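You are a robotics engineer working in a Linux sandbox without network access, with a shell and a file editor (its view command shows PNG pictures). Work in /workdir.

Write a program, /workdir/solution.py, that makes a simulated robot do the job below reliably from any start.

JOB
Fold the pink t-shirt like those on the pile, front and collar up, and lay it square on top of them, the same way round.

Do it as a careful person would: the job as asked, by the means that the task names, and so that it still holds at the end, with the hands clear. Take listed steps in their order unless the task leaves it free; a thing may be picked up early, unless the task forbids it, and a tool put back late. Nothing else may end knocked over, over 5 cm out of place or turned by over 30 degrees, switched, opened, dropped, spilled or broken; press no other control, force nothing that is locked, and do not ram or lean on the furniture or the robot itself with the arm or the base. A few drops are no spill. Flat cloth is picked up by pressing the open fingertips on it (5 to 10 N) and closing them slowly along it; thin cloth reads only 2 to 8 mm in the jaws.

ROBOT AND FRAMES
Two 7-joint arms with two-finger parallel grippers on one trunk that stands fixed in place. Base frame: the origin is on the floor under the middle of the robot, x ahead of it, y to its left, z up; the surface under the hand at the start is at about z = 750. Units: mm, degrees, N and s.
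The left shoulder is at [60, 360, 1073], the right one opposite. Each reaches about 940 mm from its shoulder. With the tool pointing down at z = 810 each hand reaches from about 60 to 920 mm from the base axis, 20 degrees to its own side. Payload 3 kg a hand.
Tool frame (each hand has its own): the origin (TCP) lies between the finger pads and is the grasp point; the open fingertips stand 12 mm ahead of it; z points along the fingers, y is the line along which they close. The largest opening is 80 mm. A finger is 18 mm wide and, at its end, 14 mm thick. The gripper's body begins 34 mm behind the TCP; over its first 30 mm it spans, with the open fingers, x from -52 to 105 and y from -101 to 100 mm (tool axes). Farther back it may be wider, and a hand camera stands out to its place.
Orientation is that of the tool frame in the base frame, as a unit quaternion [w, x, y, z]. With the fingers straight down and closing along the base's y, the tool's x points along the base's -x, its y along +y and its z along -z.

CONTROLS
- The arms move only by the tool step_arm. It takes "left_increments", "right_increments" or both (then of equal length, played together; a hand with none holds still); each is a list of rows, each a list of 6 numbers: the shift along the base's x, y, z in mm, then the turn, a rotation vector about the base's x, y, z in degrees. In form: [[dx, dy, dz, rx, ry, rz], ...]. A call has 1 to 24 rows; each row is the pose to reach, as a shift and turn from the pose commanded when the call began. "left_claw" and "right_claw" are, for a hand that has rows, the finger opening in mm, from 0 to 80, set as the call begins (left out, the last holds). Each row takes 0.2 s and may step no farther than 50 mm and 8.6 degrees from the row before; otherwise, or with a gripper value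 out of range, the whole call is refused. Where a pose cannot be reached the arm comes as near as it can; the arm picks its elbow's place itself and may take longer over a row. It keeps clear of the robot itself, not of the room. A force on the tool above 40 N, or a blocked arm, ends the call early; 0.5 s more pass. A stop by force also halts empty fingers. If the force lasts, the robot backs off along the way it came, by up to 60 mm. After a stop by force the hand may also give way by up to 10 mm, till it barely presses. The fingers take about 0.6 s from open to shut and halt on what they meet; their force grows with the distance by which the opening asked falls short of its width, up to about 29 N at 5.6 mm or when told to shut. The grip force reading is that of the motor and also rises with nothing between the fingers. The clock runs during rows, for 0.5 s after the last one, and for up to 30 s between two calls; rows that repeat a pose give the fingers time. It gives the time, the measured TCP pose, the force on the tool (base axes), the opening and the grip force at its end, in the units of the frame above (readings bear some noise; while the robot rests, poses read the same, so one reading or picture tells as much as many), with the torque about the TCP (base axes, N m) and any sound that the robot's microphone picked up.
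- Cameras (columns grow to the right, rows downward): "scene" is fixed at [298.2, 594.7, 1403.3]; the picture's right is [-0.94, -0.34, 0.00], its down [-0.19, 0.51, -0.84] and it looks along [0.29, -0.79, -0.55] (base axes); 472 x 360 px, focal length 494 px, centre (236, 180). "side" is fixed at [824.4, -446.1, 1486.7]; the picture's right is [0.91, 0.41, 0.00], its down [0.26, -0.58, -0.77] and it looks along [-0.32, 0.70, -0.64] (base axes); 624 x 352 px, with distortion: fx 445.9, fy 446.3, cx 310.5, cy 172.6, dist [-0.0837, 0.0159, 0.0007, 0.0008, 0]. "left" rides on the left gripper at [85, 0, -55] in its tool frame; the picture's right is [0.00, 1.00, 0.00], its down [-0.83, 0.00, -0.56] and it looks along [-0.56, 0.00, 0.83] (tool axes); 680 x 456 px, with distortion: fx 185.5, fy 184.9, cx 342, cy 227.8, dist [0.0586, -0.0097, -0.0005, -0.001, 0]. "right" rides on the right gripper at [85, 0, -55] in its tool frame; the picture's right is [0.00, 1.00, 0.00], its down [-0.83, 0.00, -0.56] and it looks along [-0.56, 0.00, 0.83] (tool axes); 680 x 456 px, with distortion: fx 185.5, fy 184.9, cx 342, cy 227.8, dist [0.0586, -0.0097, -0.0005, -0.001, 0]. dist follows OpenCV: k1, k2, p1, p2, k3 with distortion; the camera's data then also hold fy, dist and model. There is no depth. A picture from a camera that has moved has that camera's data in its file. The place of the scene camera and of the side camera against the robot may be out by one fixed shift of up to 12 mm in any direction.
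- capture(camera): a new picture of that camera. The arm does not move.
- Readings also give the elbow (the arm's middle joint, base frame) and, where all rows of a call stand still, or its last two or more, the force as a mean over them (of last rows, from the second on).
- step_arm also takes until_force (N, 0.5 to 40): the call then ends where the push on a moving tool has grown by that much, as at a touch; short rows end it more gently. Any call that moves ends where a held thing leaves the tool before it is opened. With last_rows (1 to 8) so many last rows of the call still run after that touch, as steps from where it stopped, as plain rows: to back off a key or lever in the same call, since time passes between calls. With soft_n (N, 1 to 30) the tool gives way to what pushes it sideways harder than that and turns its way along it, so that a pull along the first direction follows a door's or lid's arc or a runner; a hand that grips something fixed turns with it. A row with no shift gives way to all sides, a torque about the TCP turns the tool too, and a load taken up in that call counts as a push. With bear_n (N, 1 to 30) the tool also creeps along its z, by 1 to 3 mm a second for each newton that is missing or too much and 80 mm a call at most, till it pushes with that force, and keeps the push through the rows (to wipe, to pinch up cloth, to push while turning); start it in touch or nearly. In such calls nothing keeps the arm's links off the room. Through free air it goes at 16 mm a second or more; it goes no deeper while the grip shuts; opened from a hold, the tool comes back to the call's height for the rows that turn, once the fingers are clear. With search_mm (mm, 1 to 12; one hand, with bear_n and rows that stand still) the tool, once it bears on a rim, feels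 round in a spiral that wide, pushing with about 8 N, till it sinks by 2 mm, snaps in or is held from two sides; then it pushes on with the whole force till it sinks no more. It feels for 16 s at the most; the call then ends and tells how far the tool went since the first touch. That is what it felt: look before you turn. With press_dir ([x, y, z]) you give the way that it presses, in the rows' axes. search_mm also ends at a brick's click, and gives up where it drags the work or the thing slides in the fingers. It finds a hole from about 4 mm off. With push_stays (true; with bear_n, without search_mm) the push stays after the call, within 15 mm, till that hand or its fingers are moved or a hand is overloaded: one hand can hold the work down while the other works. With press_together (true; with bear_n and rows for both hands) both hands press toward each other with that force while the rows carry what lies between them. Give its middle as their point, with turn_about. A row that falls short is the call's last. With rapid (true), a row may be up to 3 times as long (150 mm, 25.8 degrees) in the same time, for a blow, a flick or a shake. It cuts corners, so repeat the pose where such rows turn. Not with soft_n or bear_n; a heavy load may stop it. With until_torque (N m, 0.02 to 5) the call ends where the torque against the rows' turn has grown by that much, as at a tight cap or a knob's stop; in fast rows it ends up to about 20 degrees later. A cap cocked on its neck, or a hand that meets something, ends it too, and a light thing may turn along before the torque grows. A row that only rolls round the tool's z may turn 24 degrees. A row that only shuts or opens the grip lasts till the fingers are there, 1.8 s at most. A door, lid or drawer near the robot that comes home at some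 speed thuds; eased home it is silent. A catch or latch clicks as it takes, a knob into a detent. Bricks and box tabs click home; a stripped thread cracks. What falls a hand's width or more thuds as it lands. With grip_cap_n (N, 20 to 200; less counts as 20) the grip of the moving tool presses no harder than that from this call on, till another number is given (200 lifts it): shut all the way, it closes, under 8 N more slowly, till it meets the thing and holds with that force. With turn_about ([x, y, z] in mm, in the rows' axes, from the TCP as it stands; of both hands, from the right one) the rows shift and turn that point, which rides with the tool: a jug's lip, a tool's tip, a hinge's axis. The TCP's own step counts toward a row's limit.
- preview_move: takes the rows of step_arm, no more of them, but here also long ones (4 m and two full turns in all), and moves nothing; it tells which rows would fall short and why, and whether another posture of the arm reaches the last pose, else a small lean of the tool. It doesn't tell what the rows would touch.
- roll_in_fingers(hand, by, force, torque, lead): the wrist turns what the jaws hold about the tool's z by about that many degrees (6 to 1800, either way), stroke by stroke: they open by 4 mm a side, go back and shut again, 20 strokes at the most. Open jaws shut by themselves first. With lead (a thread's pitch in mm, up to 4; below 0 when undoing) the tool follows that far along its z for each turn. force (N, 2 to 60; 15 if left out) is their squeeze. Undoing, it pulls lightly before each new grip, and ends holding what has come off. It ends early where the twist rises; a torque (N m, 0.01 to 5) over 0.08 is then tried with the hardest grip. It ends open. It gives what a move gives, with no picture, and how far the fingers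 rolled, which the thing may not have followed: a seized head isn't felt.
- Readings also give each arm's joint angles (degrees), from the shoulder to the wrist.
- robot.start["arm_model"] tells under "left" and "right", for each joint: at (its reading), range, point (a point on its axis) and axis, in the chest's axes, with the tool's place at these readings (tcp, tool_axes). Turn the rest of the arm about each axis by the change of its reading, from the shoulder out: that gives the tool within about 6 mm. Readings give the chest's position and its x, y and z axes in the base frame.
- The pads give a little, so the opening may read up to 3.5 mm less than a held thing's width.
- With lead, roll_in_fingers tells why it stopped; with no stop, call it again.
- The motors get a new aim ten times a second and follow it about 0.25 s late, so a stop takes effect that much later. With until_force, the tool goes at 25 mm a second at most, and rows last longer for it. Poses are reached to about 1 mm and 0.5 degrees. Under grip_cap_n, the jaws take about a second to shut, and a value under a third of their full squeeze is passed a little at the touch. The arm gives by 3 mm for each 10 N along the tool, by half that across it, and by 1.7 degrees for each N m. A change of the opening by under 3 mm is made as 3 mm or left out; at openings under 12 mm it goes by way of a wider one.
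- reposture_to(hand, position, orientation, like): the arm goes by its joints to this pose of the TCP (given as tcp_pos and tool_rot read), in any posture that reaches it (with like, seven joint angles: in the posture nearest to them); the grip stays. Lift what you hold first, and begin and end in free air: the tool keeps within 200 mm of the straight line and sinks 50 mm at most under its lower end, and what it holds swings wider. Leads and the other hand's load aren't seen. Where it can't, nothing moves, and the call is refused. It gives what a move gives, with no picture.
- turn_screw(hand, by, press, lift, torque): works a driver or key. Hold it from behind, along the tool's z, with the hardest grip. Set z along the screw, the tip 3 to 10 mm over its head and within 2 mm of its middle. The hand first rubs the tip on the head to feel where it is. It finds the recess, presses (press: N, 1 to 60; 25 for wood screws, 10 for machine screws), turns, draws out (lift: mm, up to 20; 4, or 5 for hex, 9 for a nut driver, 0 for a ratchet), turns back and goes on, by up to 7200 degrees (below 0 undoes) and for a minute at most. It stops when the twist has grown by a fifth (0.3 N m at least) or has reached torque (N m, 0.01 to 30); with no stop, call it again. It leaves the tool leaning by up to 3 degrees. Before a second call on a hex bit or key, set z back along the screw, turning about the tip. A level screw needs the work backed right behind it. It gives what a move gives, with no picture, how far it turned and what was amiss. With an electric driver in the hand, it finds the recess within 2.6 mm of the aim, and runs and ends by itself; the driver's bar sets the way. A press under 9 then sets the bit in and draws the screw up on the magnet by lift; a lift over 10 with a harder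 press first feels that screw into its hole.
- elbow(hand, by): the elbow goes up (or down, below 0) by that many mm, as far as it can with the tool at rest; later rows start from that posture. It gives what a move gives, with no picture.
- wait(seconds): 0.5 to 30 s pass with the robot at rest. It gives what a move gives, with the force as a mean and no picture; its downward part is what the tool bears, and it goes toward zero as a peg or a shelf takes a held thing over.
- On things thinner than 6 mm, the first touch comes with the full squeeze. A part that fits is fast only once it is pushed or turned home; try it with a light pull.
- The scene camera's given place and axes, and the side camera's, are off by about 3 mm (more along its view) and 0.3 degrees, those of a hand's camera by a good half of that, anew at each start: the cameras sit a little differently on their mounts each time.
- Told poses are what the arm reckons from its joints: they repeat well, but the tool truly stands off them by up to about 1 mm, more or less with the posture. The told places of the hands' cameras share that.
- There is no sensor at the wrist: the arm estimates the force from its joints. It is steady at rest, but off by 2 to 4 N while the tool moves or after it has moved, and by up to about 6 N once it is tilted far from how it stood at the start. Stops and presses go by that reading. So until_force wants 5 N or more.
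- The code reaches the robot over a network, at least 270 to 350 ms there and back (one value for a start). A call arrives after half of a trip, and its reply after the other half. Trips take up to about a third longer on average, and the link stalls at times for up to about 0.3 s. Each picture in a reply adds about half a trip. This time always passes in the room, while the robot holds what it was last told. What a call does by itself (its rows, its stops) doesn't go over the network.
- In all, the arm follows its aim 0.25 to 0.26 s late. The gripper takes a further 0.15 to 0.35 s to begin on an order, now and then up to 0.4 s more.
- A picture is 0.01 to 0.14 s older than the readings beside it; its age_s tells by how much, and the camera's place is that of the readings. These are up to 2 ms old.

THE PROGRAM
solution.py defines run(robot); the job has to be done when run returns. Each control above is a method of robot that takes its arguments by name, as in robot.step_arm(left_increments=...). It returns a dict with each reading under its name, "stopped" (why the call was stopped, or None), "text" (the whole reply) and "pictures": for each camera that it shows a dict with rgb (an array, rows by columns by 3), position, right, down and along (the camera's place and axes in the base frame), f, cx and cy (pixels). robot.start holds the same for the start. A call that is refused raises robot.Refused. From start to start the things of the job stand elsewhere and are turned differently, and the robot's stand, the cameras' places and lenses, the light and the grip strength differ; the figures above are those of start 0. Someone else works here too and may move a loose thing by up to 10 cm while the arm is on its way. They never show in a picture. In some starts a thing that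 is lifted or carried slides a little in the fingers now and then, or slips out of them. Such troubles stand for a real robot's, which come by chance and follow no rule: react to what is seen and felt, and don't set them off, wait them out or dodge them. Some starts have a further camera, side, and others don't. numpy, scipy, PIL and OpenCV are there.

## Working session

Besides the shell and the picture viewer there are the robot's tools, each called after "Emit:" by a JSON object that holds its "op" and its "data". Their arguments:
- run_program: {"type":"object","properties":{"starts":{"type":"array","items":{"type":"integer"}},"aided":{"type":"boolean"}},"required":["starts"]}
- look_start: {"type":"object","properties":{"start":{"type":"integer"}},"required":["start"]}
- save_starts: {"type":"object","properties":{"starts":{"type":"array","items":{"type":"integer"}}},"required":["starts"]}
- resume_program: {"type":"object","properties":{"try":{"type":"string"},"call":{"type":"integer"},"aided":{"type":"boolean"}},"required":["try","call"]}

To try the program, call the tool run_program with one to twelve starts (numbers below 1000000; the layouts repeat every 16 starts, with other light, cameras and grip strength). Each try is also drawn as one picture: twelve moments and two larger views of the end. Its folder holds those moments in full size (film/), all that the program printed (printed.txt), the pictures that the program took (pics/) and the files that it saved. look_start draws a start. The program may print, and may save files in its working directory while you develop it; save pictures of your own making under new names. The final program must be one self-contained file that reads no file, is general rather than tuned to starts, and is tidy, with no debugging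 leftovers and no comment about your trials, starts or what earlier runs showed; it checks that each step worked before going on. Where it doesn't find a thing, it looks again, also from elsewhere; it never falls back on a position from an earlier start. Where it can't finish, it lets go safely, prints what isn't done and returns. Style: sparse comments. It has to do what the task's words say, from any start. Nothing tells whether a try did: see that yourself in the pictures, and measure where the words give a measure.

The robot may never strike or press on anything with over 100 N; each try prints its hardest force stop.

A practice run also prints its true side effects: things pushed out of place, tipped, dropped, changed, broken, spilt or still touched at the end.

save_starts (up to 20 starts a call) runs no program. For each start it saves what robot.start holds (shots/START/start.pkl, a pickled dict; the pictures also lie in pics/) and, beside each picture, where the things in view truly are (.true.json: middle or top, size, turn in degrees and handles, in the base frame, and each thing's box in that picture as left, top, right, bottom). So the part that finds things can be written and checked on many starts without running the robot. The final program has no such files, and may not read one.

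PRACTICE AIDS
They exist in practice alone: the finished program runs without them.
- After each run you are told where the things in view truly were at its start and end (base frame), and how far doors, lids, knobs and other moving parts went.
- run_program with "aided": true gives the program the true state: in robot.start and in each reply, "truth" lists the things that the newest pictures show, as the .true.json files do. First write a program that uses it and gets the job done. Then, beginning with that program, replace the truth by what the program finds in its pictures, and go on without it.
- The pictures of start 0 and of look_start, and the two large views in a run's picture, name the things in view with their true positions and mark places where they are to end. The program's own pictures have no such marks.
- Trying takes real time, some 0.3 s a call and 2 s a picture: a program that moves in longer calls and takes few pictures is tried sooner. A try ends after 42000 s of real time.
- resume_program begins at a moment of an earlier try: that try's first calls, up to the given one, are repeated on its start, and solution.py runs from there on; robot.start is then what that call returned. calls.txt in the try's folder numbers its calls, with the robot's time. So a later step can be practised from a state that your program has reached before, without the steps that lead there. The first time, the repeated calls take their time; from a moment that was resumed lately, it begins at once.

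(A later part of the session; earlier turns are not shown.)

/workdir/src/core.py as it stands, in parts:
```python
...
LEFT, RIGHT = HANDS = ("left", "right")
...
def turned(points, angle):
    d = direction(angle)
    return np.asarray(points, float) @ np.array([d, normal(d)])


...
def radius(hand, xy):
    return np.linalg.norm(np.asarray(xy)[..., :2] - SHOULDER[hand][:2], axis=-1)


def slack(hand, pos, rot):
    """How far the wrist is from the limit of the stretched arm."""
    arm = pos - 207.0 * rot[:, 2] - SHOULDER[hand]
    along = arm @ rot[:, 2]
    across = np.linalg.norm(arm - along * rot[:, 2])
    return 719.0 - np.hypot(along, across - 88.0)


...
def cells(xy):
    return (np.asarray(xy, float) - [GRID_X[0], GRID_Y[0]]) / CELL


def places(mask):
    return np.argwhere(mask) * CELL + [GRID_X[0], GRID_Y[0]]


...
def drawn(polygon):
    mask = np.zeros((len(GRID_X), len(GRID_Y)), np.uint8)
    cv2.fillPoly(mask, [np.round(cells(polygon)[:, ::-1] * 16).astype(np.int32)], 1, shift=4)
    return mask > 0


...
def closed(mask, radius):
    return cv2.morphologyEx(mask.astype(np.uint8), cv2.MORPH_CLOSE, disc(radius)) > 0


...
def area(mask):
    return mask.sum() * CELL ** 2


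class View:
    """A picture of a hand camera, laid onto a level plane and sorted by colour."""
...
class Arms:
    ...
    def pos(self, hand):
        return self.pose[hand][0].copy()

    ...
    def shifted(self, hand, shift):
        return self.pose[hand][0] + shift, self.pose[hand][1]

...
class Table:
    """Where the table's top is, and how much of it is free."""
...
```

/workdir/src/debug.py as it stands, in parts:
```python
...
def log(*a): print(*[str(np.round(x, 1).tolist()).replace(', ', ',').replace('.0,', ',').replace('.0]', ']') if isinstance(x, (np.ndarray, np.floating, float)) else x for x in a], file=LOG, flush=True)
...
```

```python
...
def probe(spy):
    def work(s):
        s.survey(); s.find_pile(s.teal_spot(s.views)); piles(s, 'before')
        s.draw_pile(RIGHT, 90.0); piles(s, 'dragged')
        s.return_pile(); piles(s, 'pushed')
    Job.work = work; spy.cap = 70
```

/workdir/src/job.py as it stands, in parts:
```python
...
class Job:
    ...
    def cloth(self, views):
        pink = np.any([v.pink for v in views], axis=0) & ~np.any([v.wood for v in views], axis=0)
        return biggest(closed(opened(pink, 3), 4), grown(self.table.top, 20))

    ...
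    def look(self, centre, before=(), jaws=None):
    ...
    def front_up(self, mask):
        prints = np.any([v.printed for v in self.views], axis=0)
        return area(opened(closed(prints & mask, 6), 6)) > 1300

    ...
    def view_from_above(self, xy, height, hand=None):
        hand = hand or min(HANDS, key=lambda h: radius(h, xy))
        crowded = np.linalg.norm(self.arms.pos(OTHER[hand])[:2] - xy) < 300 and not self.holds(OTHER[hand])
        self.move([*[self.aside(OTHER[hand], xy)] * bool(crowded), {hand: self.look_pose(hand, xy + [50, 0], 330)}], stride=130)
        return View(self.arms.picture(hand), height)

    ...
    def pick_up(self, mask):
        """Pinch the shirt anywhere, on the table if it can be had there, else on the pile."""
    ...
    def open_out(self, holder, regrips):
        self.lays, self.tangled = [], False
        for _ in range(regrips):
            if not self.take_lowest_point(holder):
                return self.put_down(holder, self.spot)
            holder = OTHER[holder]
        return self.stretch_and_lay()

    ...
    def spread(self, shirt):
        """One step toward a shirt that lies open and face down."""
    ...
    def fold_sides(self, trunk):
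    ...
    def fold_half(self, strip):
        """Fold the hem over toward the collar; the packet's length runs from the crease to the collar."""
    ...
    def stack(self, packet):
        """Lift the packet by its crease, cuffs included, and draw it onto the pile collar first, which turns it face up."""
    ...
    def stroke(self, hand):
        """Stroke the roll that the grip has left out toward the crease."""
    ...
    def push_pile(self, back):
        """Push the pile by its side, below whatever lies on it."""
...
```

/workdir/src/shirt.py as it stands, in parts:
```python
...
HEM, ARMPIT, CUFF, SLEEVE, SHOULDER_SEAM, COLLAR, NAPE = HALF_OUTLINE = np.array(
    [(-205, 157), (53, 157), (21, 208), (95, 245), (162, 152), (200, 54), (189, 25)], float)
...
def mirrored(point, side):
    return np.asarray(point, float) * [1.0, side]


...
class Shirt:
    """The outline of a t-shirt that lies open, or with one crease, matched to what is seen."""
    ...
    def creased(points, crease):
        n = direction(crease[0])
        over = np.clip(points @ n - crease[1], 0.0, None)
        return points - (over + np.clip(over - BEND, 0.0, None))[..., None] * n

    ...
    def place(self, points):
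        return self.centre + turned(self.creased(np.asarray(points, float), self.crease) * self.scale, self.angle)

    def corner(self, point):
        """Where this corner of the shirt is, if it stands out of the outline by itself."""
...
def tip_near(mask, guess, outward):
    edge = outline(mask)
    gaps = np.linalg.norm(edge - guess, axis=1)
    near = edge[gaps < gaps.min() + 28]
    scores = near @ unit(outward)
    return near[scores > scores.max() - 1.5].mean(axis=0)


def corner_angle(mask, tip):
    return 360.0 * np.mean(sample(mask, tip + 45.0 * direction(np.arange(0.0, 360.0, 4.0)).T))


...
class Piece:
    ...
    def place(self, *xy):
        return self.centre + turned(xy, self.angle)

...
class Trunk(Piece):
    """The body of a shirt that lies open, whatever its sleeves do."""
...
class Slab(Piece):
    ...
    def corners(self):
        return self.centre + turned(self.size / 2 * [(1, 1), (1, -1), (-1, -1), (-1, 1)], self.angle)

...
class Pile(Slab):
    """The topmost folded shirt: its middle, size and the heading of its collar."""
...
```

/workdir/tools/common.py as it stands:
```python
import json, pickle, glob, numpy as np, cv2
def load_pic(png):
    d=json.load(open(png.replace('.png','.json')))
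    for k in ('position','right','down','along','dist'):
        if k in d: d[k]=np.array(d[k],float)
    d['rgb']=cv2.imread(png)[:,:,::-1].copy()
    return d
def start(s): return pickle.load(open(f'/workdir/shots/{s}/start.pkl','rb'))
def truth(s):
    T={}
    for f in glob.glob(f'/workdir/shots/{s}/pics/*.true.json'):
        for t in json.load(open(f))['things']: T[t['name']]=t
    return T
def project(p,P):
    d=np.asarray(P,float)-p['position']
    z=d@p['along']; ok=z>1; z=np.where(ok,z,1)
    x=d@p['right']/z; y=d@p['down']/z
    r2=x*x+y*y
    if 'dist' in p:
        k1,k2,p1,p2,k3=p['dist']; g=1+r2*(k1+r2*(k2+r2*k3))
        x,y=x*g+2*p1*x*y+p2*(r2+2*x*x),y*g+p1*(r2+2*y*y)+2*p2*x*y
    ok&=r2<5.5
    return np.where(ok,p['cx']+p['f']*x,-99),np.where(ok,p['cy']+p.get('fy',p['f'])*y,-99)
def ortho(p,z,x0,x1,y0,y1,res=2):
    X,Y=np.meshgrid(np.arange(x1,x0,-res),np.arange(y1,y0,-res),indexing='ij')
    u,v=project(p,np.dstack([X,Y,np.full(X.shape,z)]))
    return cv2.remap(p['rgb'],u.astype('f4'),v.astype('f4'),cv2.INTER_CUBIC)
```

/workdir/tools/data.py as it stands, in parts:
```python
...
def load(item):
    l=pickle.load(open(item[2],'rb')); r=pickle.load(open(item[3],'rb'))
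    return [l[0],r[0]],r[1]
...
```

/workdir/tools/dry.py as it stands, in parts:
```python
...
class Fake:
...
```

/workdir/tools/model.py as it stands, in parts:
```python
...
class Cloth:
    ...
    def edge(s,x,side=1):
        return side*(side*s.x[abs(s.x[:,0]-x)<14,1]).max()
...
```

```bash
cd /workdir; cat > tools/decide.py <<'E'
# decide.py RUNS: cache masks of all spreading decisions
import sys,re,glob,pickle,os
sys.path.insert(0,'/workdir/tools')
from multiprocessing import Pool
exec(''.join(open('/workdir/src/%s.py'%n).read() for n in('core','shirt','job')))
def one(d):
    s=int(d.split('start')[1]); st=pickle.load(open('/workdir/shots/%d/start.pkl'%(s%16),'rb'))
    V=lambda n:[pickle.load(open(d+f,'rb')) for f in ('/cap%03d_left.pkl'%(n-1),'/cap%03d_right.pkl'%n)]
    j=Job.__new__(Job); j.table=Table([View(st['pictures'][h]) for h in HANDS]+[View(c[0]) for c in V(3)])
    L=open(d+'/log.txt').read().split('\n'); out=[]; prev=''
    for i,l in enumerate(L):
        m=re.match(r'#(\d+) cap right',l)
        if m: n=int(m[1])
        m=re.match(r'#(\d+) (\S+) t=([\d.]+)',l)
        if m:
            t=float(m[3])
            if not m[2].startswith('look'): prev=m[2]
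        if l.startswith('  SHIRT') and n>5 and os.path.exists(d+'/cap%03d_left.pkl'%(n-1)):
            nxt=next((x.split()[1] for x in L[i:] if x.startswith('#')),'')
            nx2=next((x.split()[1] for x in L[i:] if 'pinch<' in x and not 'press' in x),'')
            c=V(n); j.views=[View(x[0]) for x in c]; m=j.cloth(j.views)
            if area(m)<8000: continue
            sh=Shirt(m)
            out.append(dict(run=d,start=s,n=n,t=t,prev=prev,nxt=nx2,shirt=sh.__dict__,truth=c[1][1],front=j.front_up(m),table=j.table.__dict__))
    return out
if __name__=='__main__':
    ds=[d for r in sys.argv[1:] for d in sorted(glob.glob('/workdir/runs/%s_*'%r))]
    with Pool(6) as p: R=sum(p.map(one,ds),[])
    pickle.dump(R,open('/workdir/v/decide.pkl','wb')); print(len(R))
E
nproc; time OMP_NUM_THREADS=1 python tools/decide.py 017 020 021
cat > /tmp/dec.py <<'E'
import pickle
exec(''.join(open('/workdir/src/%s.py'%n).read() for n in('core','shirt','job')))
for r in pickle.load(open('/workdir/v/decide.pkl','rb')):
    s=Shirt.__new__(Shirt); s.__dict__=r['shirt']; T=np.array(r['truth']['own_corners'])[:,:2]; o=[]
    for P,TT in ((HEM,T[:2]),(SLEEVE,T[2:])):
        for side in (1,-1):
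            p=mirrored(P,side); g=s.place(p); tip=tip_near(s.mask,g,g-s.edge.mean(0)); c=s.corner(p)
            o.append('%s%3d d%2d a%3d'%('+' if c is not None else '-',np.linalg.norm(TT-tip,axis=1).min(),min(99,np.linalg.norm(tip-g)),corner_angle(s.mask,tip)))
    print(r['start'],'%3d'%r['n'],'%-8s'%r['prev'].split('<')[-1][-8:],'e%4.1f A%3d'%(min(99,s.error),area(s.mask)/1e3),' | '.join(o) if s.error<13 else '','>',r['nxt'].split('<')[-1][-7:])
E
python /tmp/dec.py
```

```text
2
169
128  24 open_out e 7.5 A 78 - 95 d23 a173 | +  5 d29 a 61 | +  4 d 9 a 52 | + 26 d10 a103 > corners
128  33 _corners e 8.0 A 94 +  3 d 9 a 98 | +  3 d 9 a102 | + 21 d38 a 58 | + 10 d12 a 51 > _by_hem
128  41 spread   e 5.3 A140 +  7 d 6 a106 | + 17 d12 a125 | - 26 d63 a 95 | +  8 d 8 a109 > fold
129  23 open_out e 8.9 A 75 - 11 d55 a123 | +  2 d26 a 43 | - 20 d29 a141 | - 33 d21 a124 > pick_up
129  41 open_out e 4.9 A 81 - 49 d19 a178 | +  6 d26 a 59 | + 44 d33 a123 | + 19 d10 a108 > corners
129  49 _corners e 4.5 A106 +  2 d 6 a 96 | +  5 d 4 a101 | + 17 d10 a 52 | + 38 d15 a 59 > _by_hem
129  56 spread   e 4.8 A141 +  5 d 7 a 95 | +  3 d 1 a100 | - 45 d76 a 97 | + 16 d 6 a101 > fold
130  23 open_out e 5.3 A 82 + 10 d14 a 68 | - 72 d35 a174 | + 13 d 9 a100 | + 14 d34 a 74 > corners
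130  32 _corners e 3.9 A101 +  5 d12 a111 | +  1 d13 a 95 | + 13 d 2 a 66 | + 17 d 6 a 49 > _by_hem
130  40 spread   e 5.2 A130 + 13 d10 a 94 | + 19 d 5 a108 | + 10 d 7 a 94 | - 32 d53 a109 > fold
130 101 open_out e 4.3 A 79 +  8 d24 a 44 | -104 d40 a180 | +  9 d 4 a 96 | +  6 d39 a 71 > corners
130 110 _corners e 3.8 A107 +  6 d11 a 88 | +  4 d11 a106 | + 12 d 4 a 54 | + 16 d 0 a 72 > _by_hem
130 118 spread   e 4.7 A132 + 13 d 4 a102 | + 15 d 4 a 94 | +  7 d 6 a100 | +  8 d31 a 93 > 
133  23 open_out e 4.2 A103 +  5 d 7 a106 | +  6 d 3 a 99 | + 24 d15 a 50 | + 12 d18 a 47 > _by_hem
133  30 spread   e 3.8 A136 + 21 d 2 a 97 | + 17 d 2 a 96 | +  5 d10 a 82 | +  9 d 5 a 97 > fold
134  22 open_out e 5.4 A 72 + 44 d20 a105 | - 23 d40 a173 | + 12 d 1 a 98 | - 28 d29 a150 > pick_up
134  41 open_out e 6.0 A 67 - 28 d27 a130 | +352 d28 a 49 | - 16 d44 a119 | -284 d13 a102 > pick_up
134  63 open_out e 4.9 A 96 +  3 d 5 a104 | +  9 d11 a112 | + 39 d23 a 65 | +  9 d38 a 65 > _by_hem
134  70 spread   e 4.3 A142 +  9 d 8 a109 | +  3 d 9 a107 | -  8 d59 a 91 | +  9 d11 a105 > _by_hem
134  78 spread   e 2.9 A143 +  5 d 6 a110 | +  2 d 6 a 97 | +  8 d11 a 96 | - 59 d56 a141 > fold
135  23 open_out e 4.5 A 83 + 10 d11 a 62 | - 70 d46 a174 | + 12 d 5 a104 | + 26 d27 a 87 > corners
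135  31 _corners e 4.4 A 98 +  4 d 5 a 98 | +  4 d12 a 88 | + 31 d16 a 71 | + 14 d 3 a 57 > _by_hem
135  38 spread   e 4.8 A135 + 25 d11 a123 | + 10 d10 a115 | + 14 d 9 a 86 | - 37 d61 a111 > fold
135  86 open_out e 4.6 A 93 -131 d62 a139 | +  5 d 4 a 54 | - 50 d42 a179 | +  8 d 1 a101 > pick_up
135 104 open_out e 4.4 A 80 + 12 d20 a 64 | - 46 d29 a172 | +  8 d 1 a103 | +  8 d21 a 47 > corners
137  24 open_out e 5.8 A 77 - 11 d11 a110 | +  1 d14 a 77 | +  7 d22 a112 | - 31 d35 a111 > corners
137  33 _corners e 3.4 A 86 +  7 d 8 a 54 | - 72 d46 a174 | + 11 d 5 a102 | +  6 d15 a 75 > corners
137  41 _corners e 3.7 A106 +  5 d 9 a107 | +  0 d 3 a 97 | + 13 d14 a 74 | + 13 d 8 a 55 > _by_hem
137  49 spread   e 3.3 A145 +  0 d 7 a103 | +  4 d 8 a105 | + 14 d 4 a 90 | +  1 d14 a101 > fold
138  28 open_out e25.8 A 61  > corners
138  37 _corners e 8.2 A116 - 35 d38 a169 | + 23 d14 a 91 | - 56 d89 a173 | + 30 d17 a 84 > pick_up
138  57 open_out e 8.7 A 65 -  2 d11 a111 | +  5 d26 a 52 | +  4 d25 a103 | - 33 d25 a115 > corners
138  66 _corners e17.2 A 60  > pick_up
138  83 open_out e 6.7 A 72 +  6 d27 a 71 | - 87 d33 a 99 | -  2 d11 a 97 | -  6 d31 a156 > pick_up
138 102 open_out e 3.9 A 83 - 64 d37 a176 | + 13 d20 a 48 | + 14 d22 a 79 | + 13 d 5 a 94 > corners
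139  23 open_out e 8.3 A 68 -  7 d20 a 56 | -  4 d50 a107 | - 44 d30 a 70 | +  7 d10 a 65 > corners
139  32 _corners e 4.4 A125 + 43 d15 a113 | + 12 d12 a 95 | - 75 d67 a146 | +  7 d 6 a 91 > _by_hem
139  40 spread   e 4.8 A136 +  9 d 5 a 96 | +  8 d13 a 95 | - 59 d69 a124 | - 43 d48 a126 > fold
139 100 open_out e 6.2 A 79 - 39 d24 a173 | +  5 d35 a 67 | +  8 d17 a 69 | +  6 d 1 a101 > corners
139 110 _corners e 5.3 A 99 +  5 d11 a 95 | +  2 d 7 a102 | + 12 d20 a 46 | + 10 d11 a 57 > _by_hem
139 117 spread   e 6.1 A139 + 15 d10 a131 | + 18 d 4 a115 | - 15 d69 a 90 | +  3 d 7 a 93 > fold
140  23 open_out e 6.9 A 66 -  6 d22 a123 | + 10 d21 a 76 | + 13 d27 a140 | -179 d27 a123 > corners
140  31 _corners e 7.7 A 69 - 38 d14 a128 | + 12 d 8 a 50 | - 15 d49 a112 | -  6 d31 a129 > pick_up
140  51 open_out e 7.1 A 78 - 92 d12 a183 | + 13 d31 a 50 | +  1 d12 a 59 | +  6 d 7 a107 > corners
140  60 _corners e 6.7 A 98 +  9 d 9 a 92 | +  9 d15 a107 | +  8 d13 a 52 | + 16 d24 a 69 > _by_hem
140  67 spread   e 4.5 A141 +  2 d 9 a110 | +  8 d 3 a101 | +  0 d14 a 97 | +  4 d 9 a 91 > fold
141  21 open_out e 6.5 A 89 +  9 d 8 a 52 | -150 d82 a178 | + 12 d 4 a103 | + 18 d36 a101 > corners
141  29 _corners e 4.8 A102 +  7 d15 a111 | +  2 d 4 a 96 | + 11 d 7 a 62 | + 14 d10 a 50 > _by_hem
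141  36 spread   e 5.5 A142 + 20 d19 a128 | +  5 d 7 a100 | + 10 d 7 a 90 | +  5 d13 a102 > fold
141  86 recover  e43.0 A 26  > pick_up
141  99 recover  e47.1 A 23  > pick_up
141 116 open_out e41.0 A 50  > 
143  22 open_out e 3.8 A107 +  5 d 2 a 99 | +  6 d 6 a107 | + 35 d21 a 56 | + 16 d14 a 52 > _by_hem
143  29 spread   e 3.6 A147 + 13 d13 a111 | +  6 d 6 a107 | + 12 d10 a 88 | +  8 d 5 a 99 > fold
144  23 open_out e 4.9 A 77 - 30 d31 a116 | +  7 d13 a 47 | +  6 d14 a119 | -  7 d12 a118 > corners
144  31 _corners e 5.6 A 82 - 62 d35 a174 | +  9 d27 a 47 | + 10 d20 a 68 | +  7 d 1 a104 > corners
144  39 _corners e 7.6 A100 +  6 d10 a 94 | +  6 d 9 a109 | + 13 d17 a 51 | + 29 d31 a 76 > _by_hem
144  46 spread   e 6.4 A138 + 11 d15 a112 | +  6 d 7 a 99 | + 19 d24 a 95 | - 37 d67 a109 > fold
144 113 open_out e 3.6 A 89 -118 d73 a174 | +  8 d10 a 46 | +  7 d32 a 62 | +  6 d 2 a104 > corners
144 122 _corners e 4.7 A105 +  7 d12 a 90 | +  1 d19 a119 | + 10 d 3 a 58 | +  7 d19 a 48 > _by_hem
144 129 spread   e 5.1 A140 +  9 d 1 a115 | + 15 d 7 a109 | -  5 d42 a 83 | +  8 d21 a 96 > 
145  23 open_out e 7.2 A 75 + 12 d19 a115 | +344 d18 a130 | +276 d28 a 47 | +116 d21 a146 > corners
145  31 _corners e46.2 A 49  > pick_up
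145  52 open_out e 3.4 A 91 -141 d85 a178 | +  3 d 5 a 46 | +  1 d28 a 74 | +  7 d 5 a103 > corners
145  60 _corners e 5.2 A111 + 33 d30 a124 | + 10 d14 a110 | +  9 d 9 a 57 | +  5 d13 a 64 > _by_hem
145  68 spread   e 7.6 A130 +  8 d12 a103 | + 12 d 3 a 96 | - 31 d46 a 94 | - 36 d88 a 99 > fold
146  22 open_out e 4.2 A 86 + 14 d 8 a 62 | - 97 d70 a176 | + 12 d 5 a104 | + 19 d24 a 91 > corners
146  30 _corners e 4.7 A 99 +  3 d 7 a100 | +  3 d 9 a 91 | + 23 d 4 a 79 | + 13 d10 a 51 > _by_hem
146  37 spread   e 3.5 A143 +  7 d10 a105 | +  7 d 8 a107 | +  9 d 4 a 86 | +  8 d11 a103 > fold
146 105 open_out e 3.7 A 85 -114 d36 a173 | + 11 d22 a 70 | + 35 d37 a 97 | +  8 d 1 a107 > corners
146 122 open_out e 6.9 A 69 - 61 d30 a156 | +  8 d22 a 45 | - 33 d54 a108 | -  8 d 6 a111 > pick_up
148  24 open_out e11.0 A 67 - 15 d30 a 52 | - 71 d44 a171 | - 17 d 4 a117 | - 20 d 7 a128 > corners
148  32 _corners e42.1 A 56  > pick_up
148  50 open_out e 6.9 A 87 -130 d78 a136 | + 14 d20 a 76 | - 45 d34 a188 | +  8 d 1 a 96 > pick_up
148  69 open_out e 4.4 A 93 +  7 d19 a 51 | -125 d66 a175 | + 12 d 3 a105 | +  5 d27 a 74 > corners
148  77 _corners e 5.4 A101 +  7 d 8 a103 | +  1 d 4 a 94 | +  9 d14 a 54 | + 20 d14 a 51 > _by_hem
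148  84 spread   e 5.4 A144 + 12 d 4 a110 | +  9 d14 a108 | + 22 d 7 a 84 | +  3 d15 a 92 > _by_hem
148  92 spread   e 5.5 A136 + 13 d13 a108 | + 12 d 8 a100 | +  6 d 9 a 89 | - 47 d65 a116 > fold
149  22 open_out e 4.1 A 92 + 10 d12 a 59 | -111 d57 a177 | +  8 d 4 a106 | + 15 d35 a 92 > corners
149  31 _corners e51.5 A 43  > pick_up
149  42 open_out e53.4 A 29  > pick_up
149  60 open_out e 6.3 A 97 -118 d66 a178 | +  6 d16 a 86 | +  5 d26 a 98 | +  8 d 5 a105 > corners
149  68 _corners e 5.9 A 94 +  3 d 7 a 99 | +  1 d 7 a100 | + 14 d35 a 59 | +  4 d 7 a 60 > _by_hem
149  75 spread   e 2.8 A138 + 17 d 1 a 97 | + 15 d 3 a 96 | +  7 d10 a 93 | +  8 d 3 a 90 > _by_hem
149  82 spread   e 4.3 A141 +  3 d11 a 95 | +  3 d 4 a 99 | + 10 d10 a 82 | - 29 d65 a107 > fold
150  22 open_out e 5.8 A 74 -  9 d16 a120 | + 12 d15 a 55 | +  8 d19 a124 | - 20 d28 a121 > corners
150  30 _corners e 5.6 A 82 + 15 d16 a 89 | - 69 d23 a178 | + 12 d 2 a109 | + 10 d13 a 67 > corners
150  40 _corners e 5.2 A102 +  5 d11 a102 | +  3 d10 a103 | + 11 d 8 a 72 | + 11 d 0 a 56 > _by_hem
150  47 spread   e 3.7 A145 +  1 d 9 a108 | +  2 d 6 a105 | +  9 d 2 a 89 | +  5 d17 a103 > fold
150 112 open_out e 9.0 A 60 + 40 d24 a 86 | - 75 d30 a126 | -  8 d11 a102 | + 15 d38 a 95 > corners
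150 120 _corners e 7.9 A100 +  7 d18 a 95 | +  7 d17 a101 | + 18 d31 a 95 | + 11 d17 a 51 > _by_hem
150 128 spread   e 3.2 A134 +  9 d 1 a 99 | +  8 d13 a 92 | +  8 d 5 a 95 | +  2 d10 a 93 > fold
151  24 open_out e14.9 A 61  > corners
151  33 _corners e 8.7 A113 + 48 d 9 a122 | + 17 d 1 a 96 | - 95 d31 a138 | +  9 d26 a 95 > _by_hem
151  42 spread   e 8.3 A115 + 24 d11 a 72 | + 15 d12 a 85 | - 85 d42 a135 | - 55 d57 a125 > _by_hem
151  50 spread   e 4.9 A131 +  1 d 4 a 93 | +  5 d 5 a 90 | - 69 d66 a127 | - 51 d44 a121 > fold
152  22 open_out e 7.4 A 71 +  7 d25 a 59 | -  8 d16 a112 | - 50 d26 a110 | +  8 d31 a120 > corners
152  31 _corners e 5.3 A 80 - 77 d 8 a170 | +  6 d29 a 62 | + 21 d14 a 74 | + 25 d10 a105 > corners
152  40 _corners e 9.3 A 93 +  4 d14 a 95 | +  2 d 9 a105 | + 24 d36 a 59 | + 19 d 8 a 61 > _by_hem
152  48 spread   e 3.7 A137 + 15 d 8 a100 | + 24 d 5 a 87 | + 12 d 7 a104 | +  7 d11 a111 > fold
153  22 open_out e51.7 A 54  > pick_up
153  44 open_out e 6.9 A 88 +  7 d 5 a 84 | -120 d99 a178 | + 12 d15 a100 | +  6 d27 a 49 > corners
153  53 _corners e43.6 A 48  > pick_up
153  64 open_out e46.3 A 23  > pick_up
153  85 open_out e 3.4 A 82 +  4 d 6 a 74 | - 51 d41 a178 | +  7 d 3 a101 | +  5 d32 a 66 > corners
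153  93 _corners e 3.5 A103 +  5 d 6 a105 | +  2 d 7 a 97 | +  9 d 1 a 48 | + 10 d15 a 63 > _by_hem
153 100 spread   e 3.9 A143 +  0 d 4 a108 | +  9 d11 a106 | -  5 d42 a 88 | +  7 d 3 a 99 > _by_hem
153 107 spread   e 3.4 A141 + 15 d12 a122 | + 18 d 3 a 94 | + 10 d 7 a 95 | - 46 d68 a105 > fold
156  23 open_out e 5.1 A 69 - 21 d15 a115 | +  8 d22 a 74 | + 28 d19 a133 | -206 d14 a115 > corners
156  31 _corners e 7.6 A 66 - 27 d32 a116 | +  9 d18 a 48 | + 32 d28 a110 | -  7 d 5 a109 > pick_up
156  50 open_out e 7.3 A 77 - 58 d24 a174 | + 11 d30 a 56 | +  8 d17 a 55 | +  9 d 5 a104 > corners
156  59 _corners e 6.4 A100 +  6 d 8 a 93 | +  3 d16 a107 | + 13 d25 a 52 | + 14 d23 a 64 > _by_hem
156  66 spread   e 4.1 A144 +  8 d 9 a108 | +  7 d 5 a100 | +  8 d15 a 90 | +  6 d 9 a 92 > fold
157  21 open_out e 4.0 A103 +  2 d 3 a103 | +  6 d 7 a104 | + 29 d27 a 86 | + 16 d13 a 45 > _by_hem
157  28 spread   e 3.7 A142 + 18 d13 a111 | + 16 d 2 a 93 | + 11 d 7 a 84 | +  9 d 1 a 97 > fold
159  22 open_out e 4.5 A103 +  1 d 7 a 65 | -141 d99 a183 | + 11 d 7 a 97 | +  7 d22 a 84 > pick_up
159  38 open_out e 3.5 A119 +  8 d 5 a103 | +  2 d 1 a 96 | +  4 d10 a 60 | + 12 d 3 a 60 > _by_hem
159  45 spread   e 3.4 A140 + 20 d 4 a 96 | + 15 d 8 a 91 | + 10 d 9 a 94 | +  2 d 9 a 90 > fold
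160  23 open_out e 6.3 A 78 - 16 d45 a131 | +  6 d25 a 46 | +  6 d22 a117 | - 15 d18 a113 > corners
160  33 _corners e 4.1 A 85 - 66 d43 a178 | +  6 d22 a 45 | +  5 d24 a 67 | + 12 d 1 a103 > corners
160  42 _corners e 5.9 A 99 +  6 d 8 a 92 | +  6 d11 a103 | + 11 d29 a 53 | +  8 d18 a 52 > _by_hem
160  49 spread   e 5.9 A140 +  6 d 4 a112 | +  3 d 9 a 95 | - 15 d69 a 84 | +  8 d 9 a 89 > fold
161  29 open_out e 7.3 A 78 - 84 d11 a182 | +  3 d36 a 46 | +  5 d 3 a 77 | + 23 d 8 a101 > corners
161  40 recover  e54.0 A 29  > pick_up
161  58 open_out e 4.0 A 86 +  5 d 9 a 62 | - 70 d64 a178 | +  7 d10 a 99 | +  7 d28 a 61 > corners
161  68 _corners e 4.7 A104 +  1 d 7 a 97 | +  1 d 5 a 91 | +  8 d12 a 44 | + 12 d22 a 62 > _by_hem
161  75 spread   e 5.9 A139 +  3 d 9 a107 | +  4 d 4 a 96 | - 37 d45 a108 | - 35 d67 a127 > fold
162  29 open_out e 6.4 A 76 +  8 d14 a 72 | -  8 d31 a116 | - 26 d18 a117 | +  1 d10 a115 > corners
162  39 _corners e 7.3 A 79 + 73 d36 a128 | - 70 d12 a184 | + 17 d 5 a102 | +  4 d13 a 51 > corners
162  48 _corners e 5.0 A102 +  1 d 9 a 99 | +  1 d 3 a 93 | + 15 d18 a 72 | + 15 d17 a 49 > _by_hem
162  56 spread   e 5.1 A141 +  5 d 5 a 99 | + 13 d 8 a104 | + 11 d 0 a 90 | -  7 d54 a 93 > fold
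164  23 open_out e 6.4 A 76 - 18 d56 a108 | +  5 d27 a 45 | + 10 d17 a119 | - 25 d19 a106 > corners
164  39 open_out e31.0 A 61  > corners
164  47 _corners e47.4 A 55  > pick_up
164  64 open_out e 4.7 A 88 -113 d59 a176 | + 12 d13 a 43 | - 11 d40 a 70 | +  7 d 1 a101 > pick_up
164  82 open_out e 5.9 A 76 -341 d38 a170 | + 44 d31 a120 | +126 d22 a137 | +263 d18 a 86 > corners
164  98 open_out e44.9 A 56  > corners
165  23 open_out e 7.4 A 77 +  6 d18 a 56 | - 75 d 5 a184 | + 12 d10 a104 | +  3 d 6 a 52 > corners
165  32 _corners e 7.0 A 97 +  1 d 8 a107 | +  4 d 6 a 88 | +  4 d22 a 56 | + 10 d37 a 56 > _by_hem
165  39 spread   e 4.4 A141 +  3 d 8 a 93 | +  4 d 5 a 97 | +  9 d 1 a 95 | -  5 d57 a 96 > fold
165 106 open_out e 3.9 A 90 -142 d78 a177 | +  6 d 5 a 44 | - 11 d41 a 64 | + 10 d 1 a101 > pick_up
166  22 open_out e 4.5 A 85 + 25 d27 a 93 | -104 d80 a157 | + 13 d 8 a102 | + 35 d28 a 93 > corners
166  31 _corners e 4.4 A105 +  9 d 2 a 99 | +  3 d 5 a109 | + 30 d29 a 90 | + 17 d11 a 50 > _by_hem
166  38 spread   e 3.8 A147 +  1 d 4 a112 | +  9 d 6 a 98 | + 12 d 4 a 86 | + 10 d 7 a 99 > fold
167  16 recover  e50.1 A 28  > pick_up
167  32 recover  e50.4 A 29  > pick_up
167  42 open_out e48.4 A 19  > pick_up
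167  56 recover  e56.7 A 30  > pick_up
167  68 open_out e46.1 A 22  > pick_up
167  79 recover  e56.6 A 32  > pick_up
168  22 open_out e 6.3 A 73 - 12 d42 a129 | + 12 d22 a 44 | +  7 d17 a109 | - 17 d14 a112 > corners
168  32 _corners e 4.5 A 81 -106 d22 a180 | + 53 d29 a 89 | +  5 d 9 a 61 | + 12 d 7 a104 > corners
168  42 _corners e 5.6 A101 +  7 d 7 a 96 | +  7 d14 a106 | + 17 d 2 a 50 | + 10 d13 a 78 > _by_hem
168  49 spread   e 5.5 A140 + 10 d 4 a115 | +  8 d 6 a 98 | - 24 d70 a 91 | +  7 d11 a 98 > fold
169  22 open_out e41.8 A 54  > pick_up
169  42 open_out e 5.5 A 92 +  8 d10 a 49 | - 83 d75 a176 | +  7 d 2 a102 | +  2 d31 a 82 > corners
169  50 _corners e 3.7 A107 +  3 d 7 a104 | +  4 d 4 a 89 | +  8 d11 a 56 | + 10 d 9 a 55 > _by_hem
169  57 spread   e 3.4 A144 +  8 d 7 a105 | +  4 d 6 a 97 | +  8 d 7 a 85 | +  3 d14 a 96 > fold
170  16 recover  e48.8 A 25  > pick_up
170  26 recover  e52.2 A 27  > pick_up
170  37 recover  e45.9 A 24  > pick_up
170  47 recover  e46.8 A 40  > pick_up
173  23 open_out e 4.2 A 77 - 13 d16 a108 | +  6 d12 a 69 | + 18 d22 a138 | - 46 d14 a110 > corners
173  33 _corners e 5.6 A 77 +  9 d32 a 45 | - 77 d 7 a180 | +  7 d 7 a107 | + 12 d18 a 75 > corners
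173  42 _corners e 4.8 A103 +  2 d10 a103 | +  3 d10 a 93 | + 13 d 7 a 73 | + 10 d13 a 58 > _by_hem
173  49 spread   e 5.2 A145 +  3 d 6 a 96 | +  5 d 7 a105 | +  8 d 9 a 92 | + 14 d14 a114 > fold
175  22 open_out e 4.0 A 81 - 45 d48 a105 | - 56 d 2 a184 | +  8 d 5 a108 | + 22 d13 a 82 > corners
175  31 _corners e 5.4 A102 +  3 d16 a114 | +  1 d 2 a105 | + 25 d 9 a 67 | + 16 d23 a 60 > _by_hem
175  38 spread   e 6.1 A145 +  2 d 5 a108 | +  2 d 9 a103 | +  8 d 8 a 90 | +  5 d14 a100 > fold
real	0m40.898s
user	1m12.522s
sys	0m4.654s
```

```bash
cd /workdir; ls runs/021_start170 | head -30; head -c 1500 runs/021_start170/calls.txt; echo; grep -vE "press<|cap " runs/021_start170/log.txt | head -16 | cut -c1-220; cat tools/trail.py; python tools/clear.py
```

```text
calls.txt
cap002_left.pkl
cap003_right.pkl
cap005_right.pkl
cap015_left.pkl
cap016_right.pkl
cap025_left.pkl
cap026_right.pkl
cap036_left.pkl
cap037_right.pkl
cap046_left.pkl
cap047_right.pkl
cap054_right.pkl
film
film.png
log.txt
pics
printed.txt
solution.py
1 1.6 s step_arm
2 2.0 s capture
3 2.6 s capture
4 4.8 s step_arm
5 5.1 s capture
6 8.2 s step_arm
7 11.1 s step_arm
8 15.2 s step_arm
9 16.7 s step_arm
10 18.9 s step_arm
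11 20.9 s step_arm
12 22.4 s step_arm
13 24.0 s step_arm
14 25.9 s step_arm
15 26.3 s capture
16 27.0 s capture
17 30.0 s step_arm
18 35.9 s step_arm
19 38.3 s step_arm
20 40.5 s step_arm
21 42.2 s step_arm
22 43.6 s step_arm
23 45.0 s step_arm
24 46.9 s step_arm
25 47.3 s capture
26 47.9 s capture
27 51.0 s step_arm
28 52.0 s step_arm
29 57.9 s step_arm
30 60.4 s step_arm
31 62.5 s step_arm
32 64.2 s step_arm
33 65.6 s step_arm
34 67.1 s step_arm
35 69.2 s step_arm
36 69.6 s capture
37 70.2 s capture
38 74.2 s step_arm
39 75.6 s step_arm
40 78.2 s step_arm
41 80.5 s step_arm
42 82.1 s step_arm
43 84.4 s step_arm
44 86.0 s step_arm
45 88.7 s step_arm
46 89.0 s capture
47 89.6 s capture
48 93.3 s step_arm
49 94.3 s step_arm
50 95.4 s step_arm
51 97.6 s step_arm
52 103.6 s step_arm
53 105.8 s step_arm
54 106.2 s capture
55 109.7 s step_arm
56 115.6 s step_arm
57 120.6 s step_arm

VARIANT 8 30 0.3 90 (35, -35)
#1 look<survey t=1.6 +1.6 2r 4s l [564,-62,1162] f[0,0,0] g80.0 j3=9 | r [564,-421,1161] f[-2,-1,0] g80.0 j3=7 
#4 view_from_above<find_pile t=4.8 +3.2 2r 5s r [540,-635,1092] f[-1,-1,1] g80.0 j3=-3 
  PILE [491.6,-614.3] angle 2.1 LxW 213.3 176.1
  SHIRT err 53.4 [555,-325] 131.0 scale [86,86] crease [0,400] area 30.9
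  TRUNK err 12.5 [543.4,-247] 144.9 scale [48,47.5]
#7 pinch<pick_up t=11.1 +2.9 1r 215s r [530,-306,776] f[0,1,5] g8.6 j3=7 
  place 41.3 [380,30] -45.0
#8 take_lowest_point<open_out t=15.2 +4.1 24r 239s l [404,54,1150] f[-2,2,1] g60.1 j3=-51 | r [439,-100,1155] f[0,-3,0] g7.5 j3=19 stopped in row 8 (right hand): the force on the tool passed its limit at 56 N (the readin
  MISHAP stopped in row 8 (right hand): the force on the tool passed its limit at 56 N (the readings are from after the stop) (hand on the other arm); the comm
  place 41.3 [380,30] -45.0
#9 take_lowest_point<open_out t=16.7 +1.5 20r 61s l [397,54,1154] f[0,1,1] g60.1 j3=-49 | r [436,-94,1171] f[0,-1,-1] g7.5 j3=18 stopped in row 3 (right hand): the force on the tool passed its limit at 61 N (the readings
  MISHAP stopped in row 3 (right hand): the force on the tool passed its limit at 61 N (the readings are from after the stop) (hand on the other arm); the comm
#10 set_down<recover t=18.9 +2.2 7r 99s r [436,-93,872] f[-1,-1,-1] g7.5 j3=20 
#11 set_down<recover t=20.9 +2.0 2r 86s l [397,55,1194] f[0,0,1] g46.0 j3=-47 | r [436,-94,911] f[-2,0,0] g45.5 j3=21 
#12 set_down<recover t=22.4 +1.5 3r 20s l [394,152,1264] f[0,-1,0] g46.0 j3=-42 
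# trail.py RUN nth...: trailing ends with the place of the pinch
import sys,glob,re; sys.path.insert(0,'/workdir/tools')
from top import *
ims=[];names=[]; nth=[int(x) for x in sys.argv[2:]]
for d in sorted(glob.glob('/workdir/runs/%s_*'%sys.argv[1]),key=lambda d:int(d.split('start')[1])):
    L=open(d+'/log.txt').read().split('\n'); k=-1
    for i,l in enumerate(L):
        m=re.match(r'#(\d+) take_lowest',l)
        if m:
            fs=glob.glob(d+'/cap%03d_*.pkl'%(int(m[1])+1)); pl=[x for x in L[i:] if 'pinch<take' in x]
            if not fs or not pl: continue
            k+=1
            if k not in nth: continue
            g=eval(re.search(r'[lr] (\[.*?\])',pl[0])[1])
            c=np.array([g[0]+40,g[1]+(-110 if 'left' in fs[0] else 110)]); res=440/400
            im=top(fs[0],res,440,centre=c)
            cv2.drawMarker(im,(int((c[1]+220-g[1])/res),int((c[0]+220-g[0])/res)),(255,255,255),0,10,1)
            ims.append(im); names.append(d.split('start')[1]+' '+str(g))
cv2.imwrite('/workdir/v/a.png',sheet(ims,4 if len(ims)<13 else 6,400 if len(ims)<13 else 280,names))
900 dict_keys(['stopped', 'every row is in reach'])
[('every row is in reach', 770), ('left hand would fall short: row N (row N: the arm would meet the other arm; short by N mm and N degrees; anoth', 105), ('left hand would fall short: row N, N (row N: joint N at its end (N is at the shoulder); short by N mm and N de', 7), ('left hand would fall short: row N (row N: joint N at its end (N is at the shoulder); short by N mm and N degre', 4), ('right hand would fall short: row N (row N: joint N at its end (N is at the shoulder); short by N mm and N degr', 2), ('left hand would fall short: row N, N (row N: joint N, N at its end (N is at the shoulder); short by N mm and N', 2), ('right hand would fall short: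 row N, N (row N: joint N at its end (N is at the shoulder); short by N mm and N d', 2), ('left hand would fall short: row N, N (row N: the arm would meet the other arm; short by N mm and N degrees; an', 2)]
884 0.8710407239819005
0 [(60, 5, np.float64(0.0)), (75, 5, np.float64(0.2)), (90, 22, np.float64(0.32)), (105, 34, np.float64(0.41)), (120, 43, np.float64(0.56)), (135, 55, np.float64(0.55)), (150, 63, np.float64(0.84)), (165, 81, np.float64(0.86)), (180, 66, np.float64(0.95)), (195, 58, np.float64(1.0)), (210, 73, np.float64(0.99)), (225, 71, np.float64(1.0))]
15 [(60, 5, np.float64(0.0)), (75, 5, np.float64(0.2)), (90, 17, np.float64(0.35)), (105, 33, np.float64(0.39)), (120, 43, np.float64(0.56)), (135, 49, np.float64(0.49)), (150, 66, np.float64(0.79)), (165, 74, np.float64(0.91)), (180, 68, np.float64(0.93)), (195, 62, np.float64(0.98)), (210, 62, np.float64(0.98)), (225, 82, np.float64(0.99))]
30 [(60, 5, np.float64(0.0)), (75, 5, np.float64(0.2)), (90, 17, np.float64(0.35)), (105, 31, np.float64(0.39)), (120, 41, np.float64(0.54)), (135, 49, np.float64(0.49)), (150, 57, np.float64(0.81)), (165, 83, np.float64(0.87)), (180, 54, np.float64(0.94)), (195, 72, np.float64(0.97)), (210, 57, np.float64(0.98)), (225, 84, np.float64(0.99))]
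45 [(60, 5, np.float64(0.0)), (75, 4, np.float64(0.0)), (90, 18, np.float64(0.39)), (105, 30, np.float64(0.4)), (120, 41, np.float64(0.51)), (135, 48, np.float64(0.5)), (150, 54, np.float64(0.8)), (165, 88, np.float64(0.86)), (180, 51, np.float64(0.96)), (195, 71, np.float64(0.96)), (210, 59, np.float64(0.98)), (225, 85, np.float64(0.99))]
```

```bash
cd /workdir; cat > tools/caps.py <<'E'
import numpy as np
SH={'left':np.array([60.,360,1073]),'right':np.array([60.,-360,1073])}
def U(v): return v/max(np.linalg.norm(v),1e-9)
T=np.linspace(0,1,8)[:,None]
def balls(hand,pos,rot):
    S=SH[hand]; z=rot[:,2]; F=pos-207*z; arm=F-S; u=U(arm-(arm@z)*z); W=F-88*u
    d=np.linalg.norm(W-S); e=(W-S)/d; a=(326.6**2-392.8**2+d*d)/(2*d); h=np.sqrt(max(326.6**2-a*a,0))
    E=S+a*e+h*U(np.array([0,0,1.])-e[2]*e)
    segs=[(E,W,62),(W,F,62),(F,F-55*z,55),(F,pos-110*z,52),(pos-65*z-68*rot[:,1],pos-65*z+68*rot[:,1],34),(pos-65*z,pos-65*z+85*rot[:,0],26),(pos,pos-40*z,22)]
    return np.vstack([a+T*(b-a) for a,b,_ in segs]),np.repeat([r for *_,r in segs],len(T))
def clearance(L,R):
    (a,ra),(b,rb)=balls('left',*L),balls('right',*R)
    return (np.linalg.norm(a[:,None]-b[None],axis=2)-ra[:,None]-rb[None]).min()
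if __name__=='__main__':
    import pickle,glob
    D=[d for f in sorted(glob.glob('/workdir/runs/011*/probe.pkl')) for d in pickle.load(open(f,'rb'))]
    use=[d for d in D if 'in reach' in d['text'] or 'other arm' in d['text']]
    ok=np.array(['in reach' in d['text'] for d in use]); m=np.array([clearance(d['pose']['left'],d['pose']['right']) for d in use])
    print([(t,int(((m>=t)&(m<t+15)).sum()),float(round(ok[(m>=t)&(m<t+15)].mean(),2))) for t in range(-60,150,15) if ((m>=t)&(m<t+15)).any()])
E
python tools/caps.py
cat > tools/mc.py <<'E'
# mc.py: every recorded table state is planned again with imagined cloth; lists the least room between the arms
import sys,pickle,traceback,copy,collections,os
sys.path.insert(0,'/workdir/tools')
from dry import Fake; from caps import clearance
exec(''.join(open('/workdir/src/%s.py'%n).read() for n in('core','shirt','job')))
R=pickle.load(open('/workdir/v/decide.pkl','rb'))
G={}; OUT=[]
def shape(centre, angle, creases):
    pts = places(Shirt.DEPTH > 0) - Shirt.ANCHOR
    for c in creases: pts = Shirt.creased(pts, c)
    m = np.zeros(Shirt.DEPTH.shape, bool); ij = np.round(cells(centre + turned(pts, angle))).astype(int)
    m[ij[:, 0].clip(0, m.shape[0] - 1), ij[:, 1].clip(0, m.shape[1] - 1)] = True
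    return closed(m, 4)
old_place=Table.best_place; CACHE={}
def bp(s,*a):
    w=traceback.extract_stack()[-2]; key=(G['key'],w.lineno,G['holder']) if w.name=='take_lowest_point' else None
    r=CACHE.get(key) or old_place(s,*a)
    if key: CACHE[key]=r
    G['place']=r; G['places'].append((w.name,r)); return r
Table.best_place=bp
tl=Job.take_lowest_point
def take(s,h): G['holder']=h; return tl(s,h)
Job.take_lowest_point=take
class FakeView:
    def __init__(s,*a): pass
RealView=View
def cloth(s,views):
    w=[f.name for f in traceback.extract_stack()]; rng=G['rng']
    if 'take_lowest_point' in w:
        _,c,a=G['place']; t=rng.uniform(90,330); y=rng.uniform(-50,50)
        return drawn(c+turned([(t,y),(t+rng.uniform(30,90),y+60),(590,60),(590,-60),(t+rng.uniform(30,90),y-60)],a))
    if 'fold_side' in w:
        G['cr'].append((G['side']*90,88)); return shape(*G['at'],G['cr'])
    if 'fold_half' in w: return shape(*G['at'],G['cr']+[(180,12)])
    return drawn(s.spot+[(90,90),(90,-90),(-90,-90),(-90,90)])
Job.cloth=cloth; Job.front_up=lambda s,m:G['front']
fs=Job.fold_side
def fold_side(s,t,side,*a): G['side']=side; return fs(s,t,side,*a)
Job.fold_side=fold_side
def find_pile(s,near=None,hand=None):
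    s.view_from_above(near,30,hand); s.pile=copy.copy(s.pile); s.pile.centre=np.array(near); s.pile.mask=drawn(s.pile.corners())
Job.find_pile=find_pile
Arms.force=lambda s,h:np.array([0,0,8.]); Arms.gap=lambda s,h:max(4.,s.last[h+'_finger_gap'])
mv=Arms.move
def move(s,legs,jaws=None,stride=48.,**k):
    if 'until_force' in k: f=G['rng'].uniform(0.01,0.5); legs=[({h:s.shifted(h,f*(p[0]-s.pos(h))) for h,p in legs[0][0].items()},5)]; k={}
    w='<'.join([f.name for f in traceback.extract_stack()[::-1] if f.name not in('move','take','fold_side','<module>','one')][:2])
    rows=s.rows(legs,stride); prev=s.pose; c=[]
    for r in s.rows(legs,min(stride,50)): c.append((clearance(r[LEFT],r[RIGHT]),r[LEFT][0].round(),r[RIGHT][0].round()))
    sl=min((slack(h,*r[h]),h,r[h][0].round().tolist()) for r in rows for h in HANDS); near=min((radius(h,r[h][0]),h,r[h][0].round().tolist()) for r in rows for h in HANDS)
    OUT.append((w,G['id'],min(c,key=lambda x:x[0]),sl,near))
    return mv(s,legs,jaws,stride,**k)
Arms.move=move
def one(i):
    global View
    r=R[i]; OUT.clear(); G.update(rng=np.random.default_rng(i),key=r['run'],places=[],holder=None,front=r['front'],id='%d:%d/%d'%(r['start'],r['n'],r['start']%16),cr=[])
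    View=FakeView; f=Fake(r['start']); j=Job(f); j.table=Table.__new__(Table); j.table.__dict__=r['table']
    p=j.pile=Pile.__new__(Pile); p.centre=np.array(f.pile,float); p.angle=47. if r['start']%16 in(4,8) else 2.; p.size=np.array([221.,186]); p.mask=drawn(p.centre+turned([(105,86),(105,-86),(-105,-86),(-105,86)],p.angle))
    s=Shirt.__new__(Shirt); s.__dict__=r['shirt']
    try:
        j.look(places(s.mask).mean(0)); OUT.clear()
        if r['nxt'].endswith('fold'):
            t=Trunk(s); G['at']=(t.centre,t.angle); pk=j.fold_half(j.fold_sides(t)); j.find_pile(p.centre); h=j.stack(pk)
            j.stroke(h); j.view_from_above(j.pile.centre,40,h)
            if j.home is not None: j.view_from_above(j.home,40,j.push_pile(j.home-j.pile.centre))
            m=drawn(j.pile.corners()); j.open_out(j.pick_up(m),2)
        else:
            j.spread(s); j.tries=i; j.open_out(j.pick_up(s.mask),1+i%2)
    except (Mishap,Trouble) as e: print(G['id'],'!!',e)
    return list(OUT),[(r['start']%16,n,x[0].round(),x[1].tolist(),float(x[2])) for n,x in G['places']]
if __name__=='__main__':
    from multiprocessing import Pool
    step=int(sys.argv[1]) if len(sys.argv)>1 else 1
    with Pool(2) as P: res=P.map(one,range(0,len(R),step),chunksize=8)
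    by=collections.defaultdict(list)
    for o,_ in res:
        for x in o: by[x[0]].append(x)
    for w,xs in sorted(by.items()):
        xs.sort(key=lambda x:x[2][0]); c=np.array([x[2][0] for x in xs]); sl=min(xs,key=lambda x:x[3][0]); nr=min(xs,key=lambda x:x[4][0])
        print('%-38s n%3d clear %s'%(w,len(xs),np.percentile(c,[0,5,25]).round()),xs[0][1],xs[0][2][1],xs[0][2][2],'slack %d'%sl[3][0],sl[1] if sl[3][0]<0 else '','near %d'%nr[4][0],(nr[1],nr[4][1:]) if nr[4][0]<280 else '')
    pickle.dump(res,open('/workdir/v/mc.pkl','wb'))
E
time OMP_NUM_THREADS=1 python tools/mc.py 1
```

```text
[(-60, 8, 0.12), (-45, 9, 0.44), (-30, 23, 0.3), (-15, 45, 0.49), (0, 46, 0.43), (15, 60, 0.77), (30, 77, 0.87), (45, 81, 0.88), (60, 94, 0.98), (75, 86, 1.0), (90, 79, 1.0), (105, 59, 0.98), (120, 45, 1.0), (135, 47, 1.0)]
draw_pile<stack                        n 12 clear [204. 222. 250.] 148:92/4 [ 531.  427. 1015.] [699.  94. 896.] slack 16  near 453 
fold<fold_half                         n 34 clear [54. 68. 98.] 157:28/13 [778.   7. 777.] [ 819. -125.  777.] slack 11  near 427 
fold<fold_sides                        n 68 clear [112. 124. 164.] 149:82/5 [ 557.  141. 1162.] [590. -33. 794.] slack 14  near 413 
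lay_by_hem<spread                      n 86 clear [ 12.  58. 110.] 148:77/4 [ 464.  598. 1137.] [ 302.  365. 1137.] slack 12  near 294 
look<let_go                            n406 clear [ 74.  99. 151.] 148:84/4 [515. 509. 840.] [379. 274. 840.] slack 12  near 395 
pick_up<mapstar                        n 34 clear [132. 143. 150.] 139:40/11 [ 388. -281. 1162.] [ 426. -662.  838.] slack 12  near 428 
pinch<fold                             n102 clear [28. 92. 99.] 157:28/13 [781.   8. 767.] [ 821. -123.  767.] slack 8  near 399 
pinch<lay_by_corners                   n 61 clear [ 51.  84. 221.] 151:24/7 [ 603. -268.  764.] [ 813. -440.  762.] slack 7  near 493 
pinch<lay_by_hem                       n 43 clear [106. 120. 138.] 148:84/4 [844. 312. 762.] [691.  92. 762.] slack 7  near 453 
pinch<pick_up                          n200 clear [133. 169. 259.] 139:40/11 [ 388. -281. 1162.] [ 426. -662.  814.] slack 9  near 300 
pinch<stack                            n 34 clear [279. 279. 279.] 128:41/0 [ 506.  376. 1162.] [544.  -4. 770.] slack 72  near 446 
pinch<take_lowest_point                n330 clear [ 92. 139. 185.] 138:102/10 [ 576. -213.  762.] [ 794. -394.  892.] slack 7  near 380 
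press<pinch                            n770 clear [ 28.  99. 150.] 157:28/13 [781.   8. 867.] [ 821. -123.  867.] slack 7  near 300 
push_pile<mapstar                      n  6 clear [243. 243. 245.] 148:92/4 [ 770.  149. 1092.] [ 736. -287. 1162.] slack 5  near 593 
stack<mapstar                          n105 clear [144. 196. 252.] 148:92/4 [659.  37. 894.] [ 716. -242. 1162.] slack 14  near 346 
stretch_and_lay<lay_by_corners         n183 clear [ 45.  86. 200.] 151:24/7 [ 603. -268.  824.] [ 813. -440.  822.] slack 12  near 361 
stretch_and_lay<open_out               n600 clear [ 62. 116. 165.] 148:84/4 [ 519.  511. 1177.] [ 379.  269. 1177.] slack 12  near 362 
stroke<mapstar                         n 34 clear [145. 145. 575.] 148:92/4 [661.  39. 894.] [ 716. -242. 1162.] slack 23  near 350 
take_lowest_point<open_out             n330 clear [-90. -78. 145.] 138:28/10 [ 333.   25. 1142.] [ 391.    9. 1290.] slack 7  near 300 
view_from_above<find_pile              n 37 clear [195. 195. 198.] 168:49/8 [ 550.  449. 1162.] [ 582.   52. 1152.] slack 12  near 453 
view_from_above<mapstar                n 37 clear [147. 148. 553.] 148:92/4 [668.  46. 906.] [ 716. -242. 1162.] slack 14  near 411 
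real	0m49.540s
user	1m33.682s
sys	0m2.288s
```

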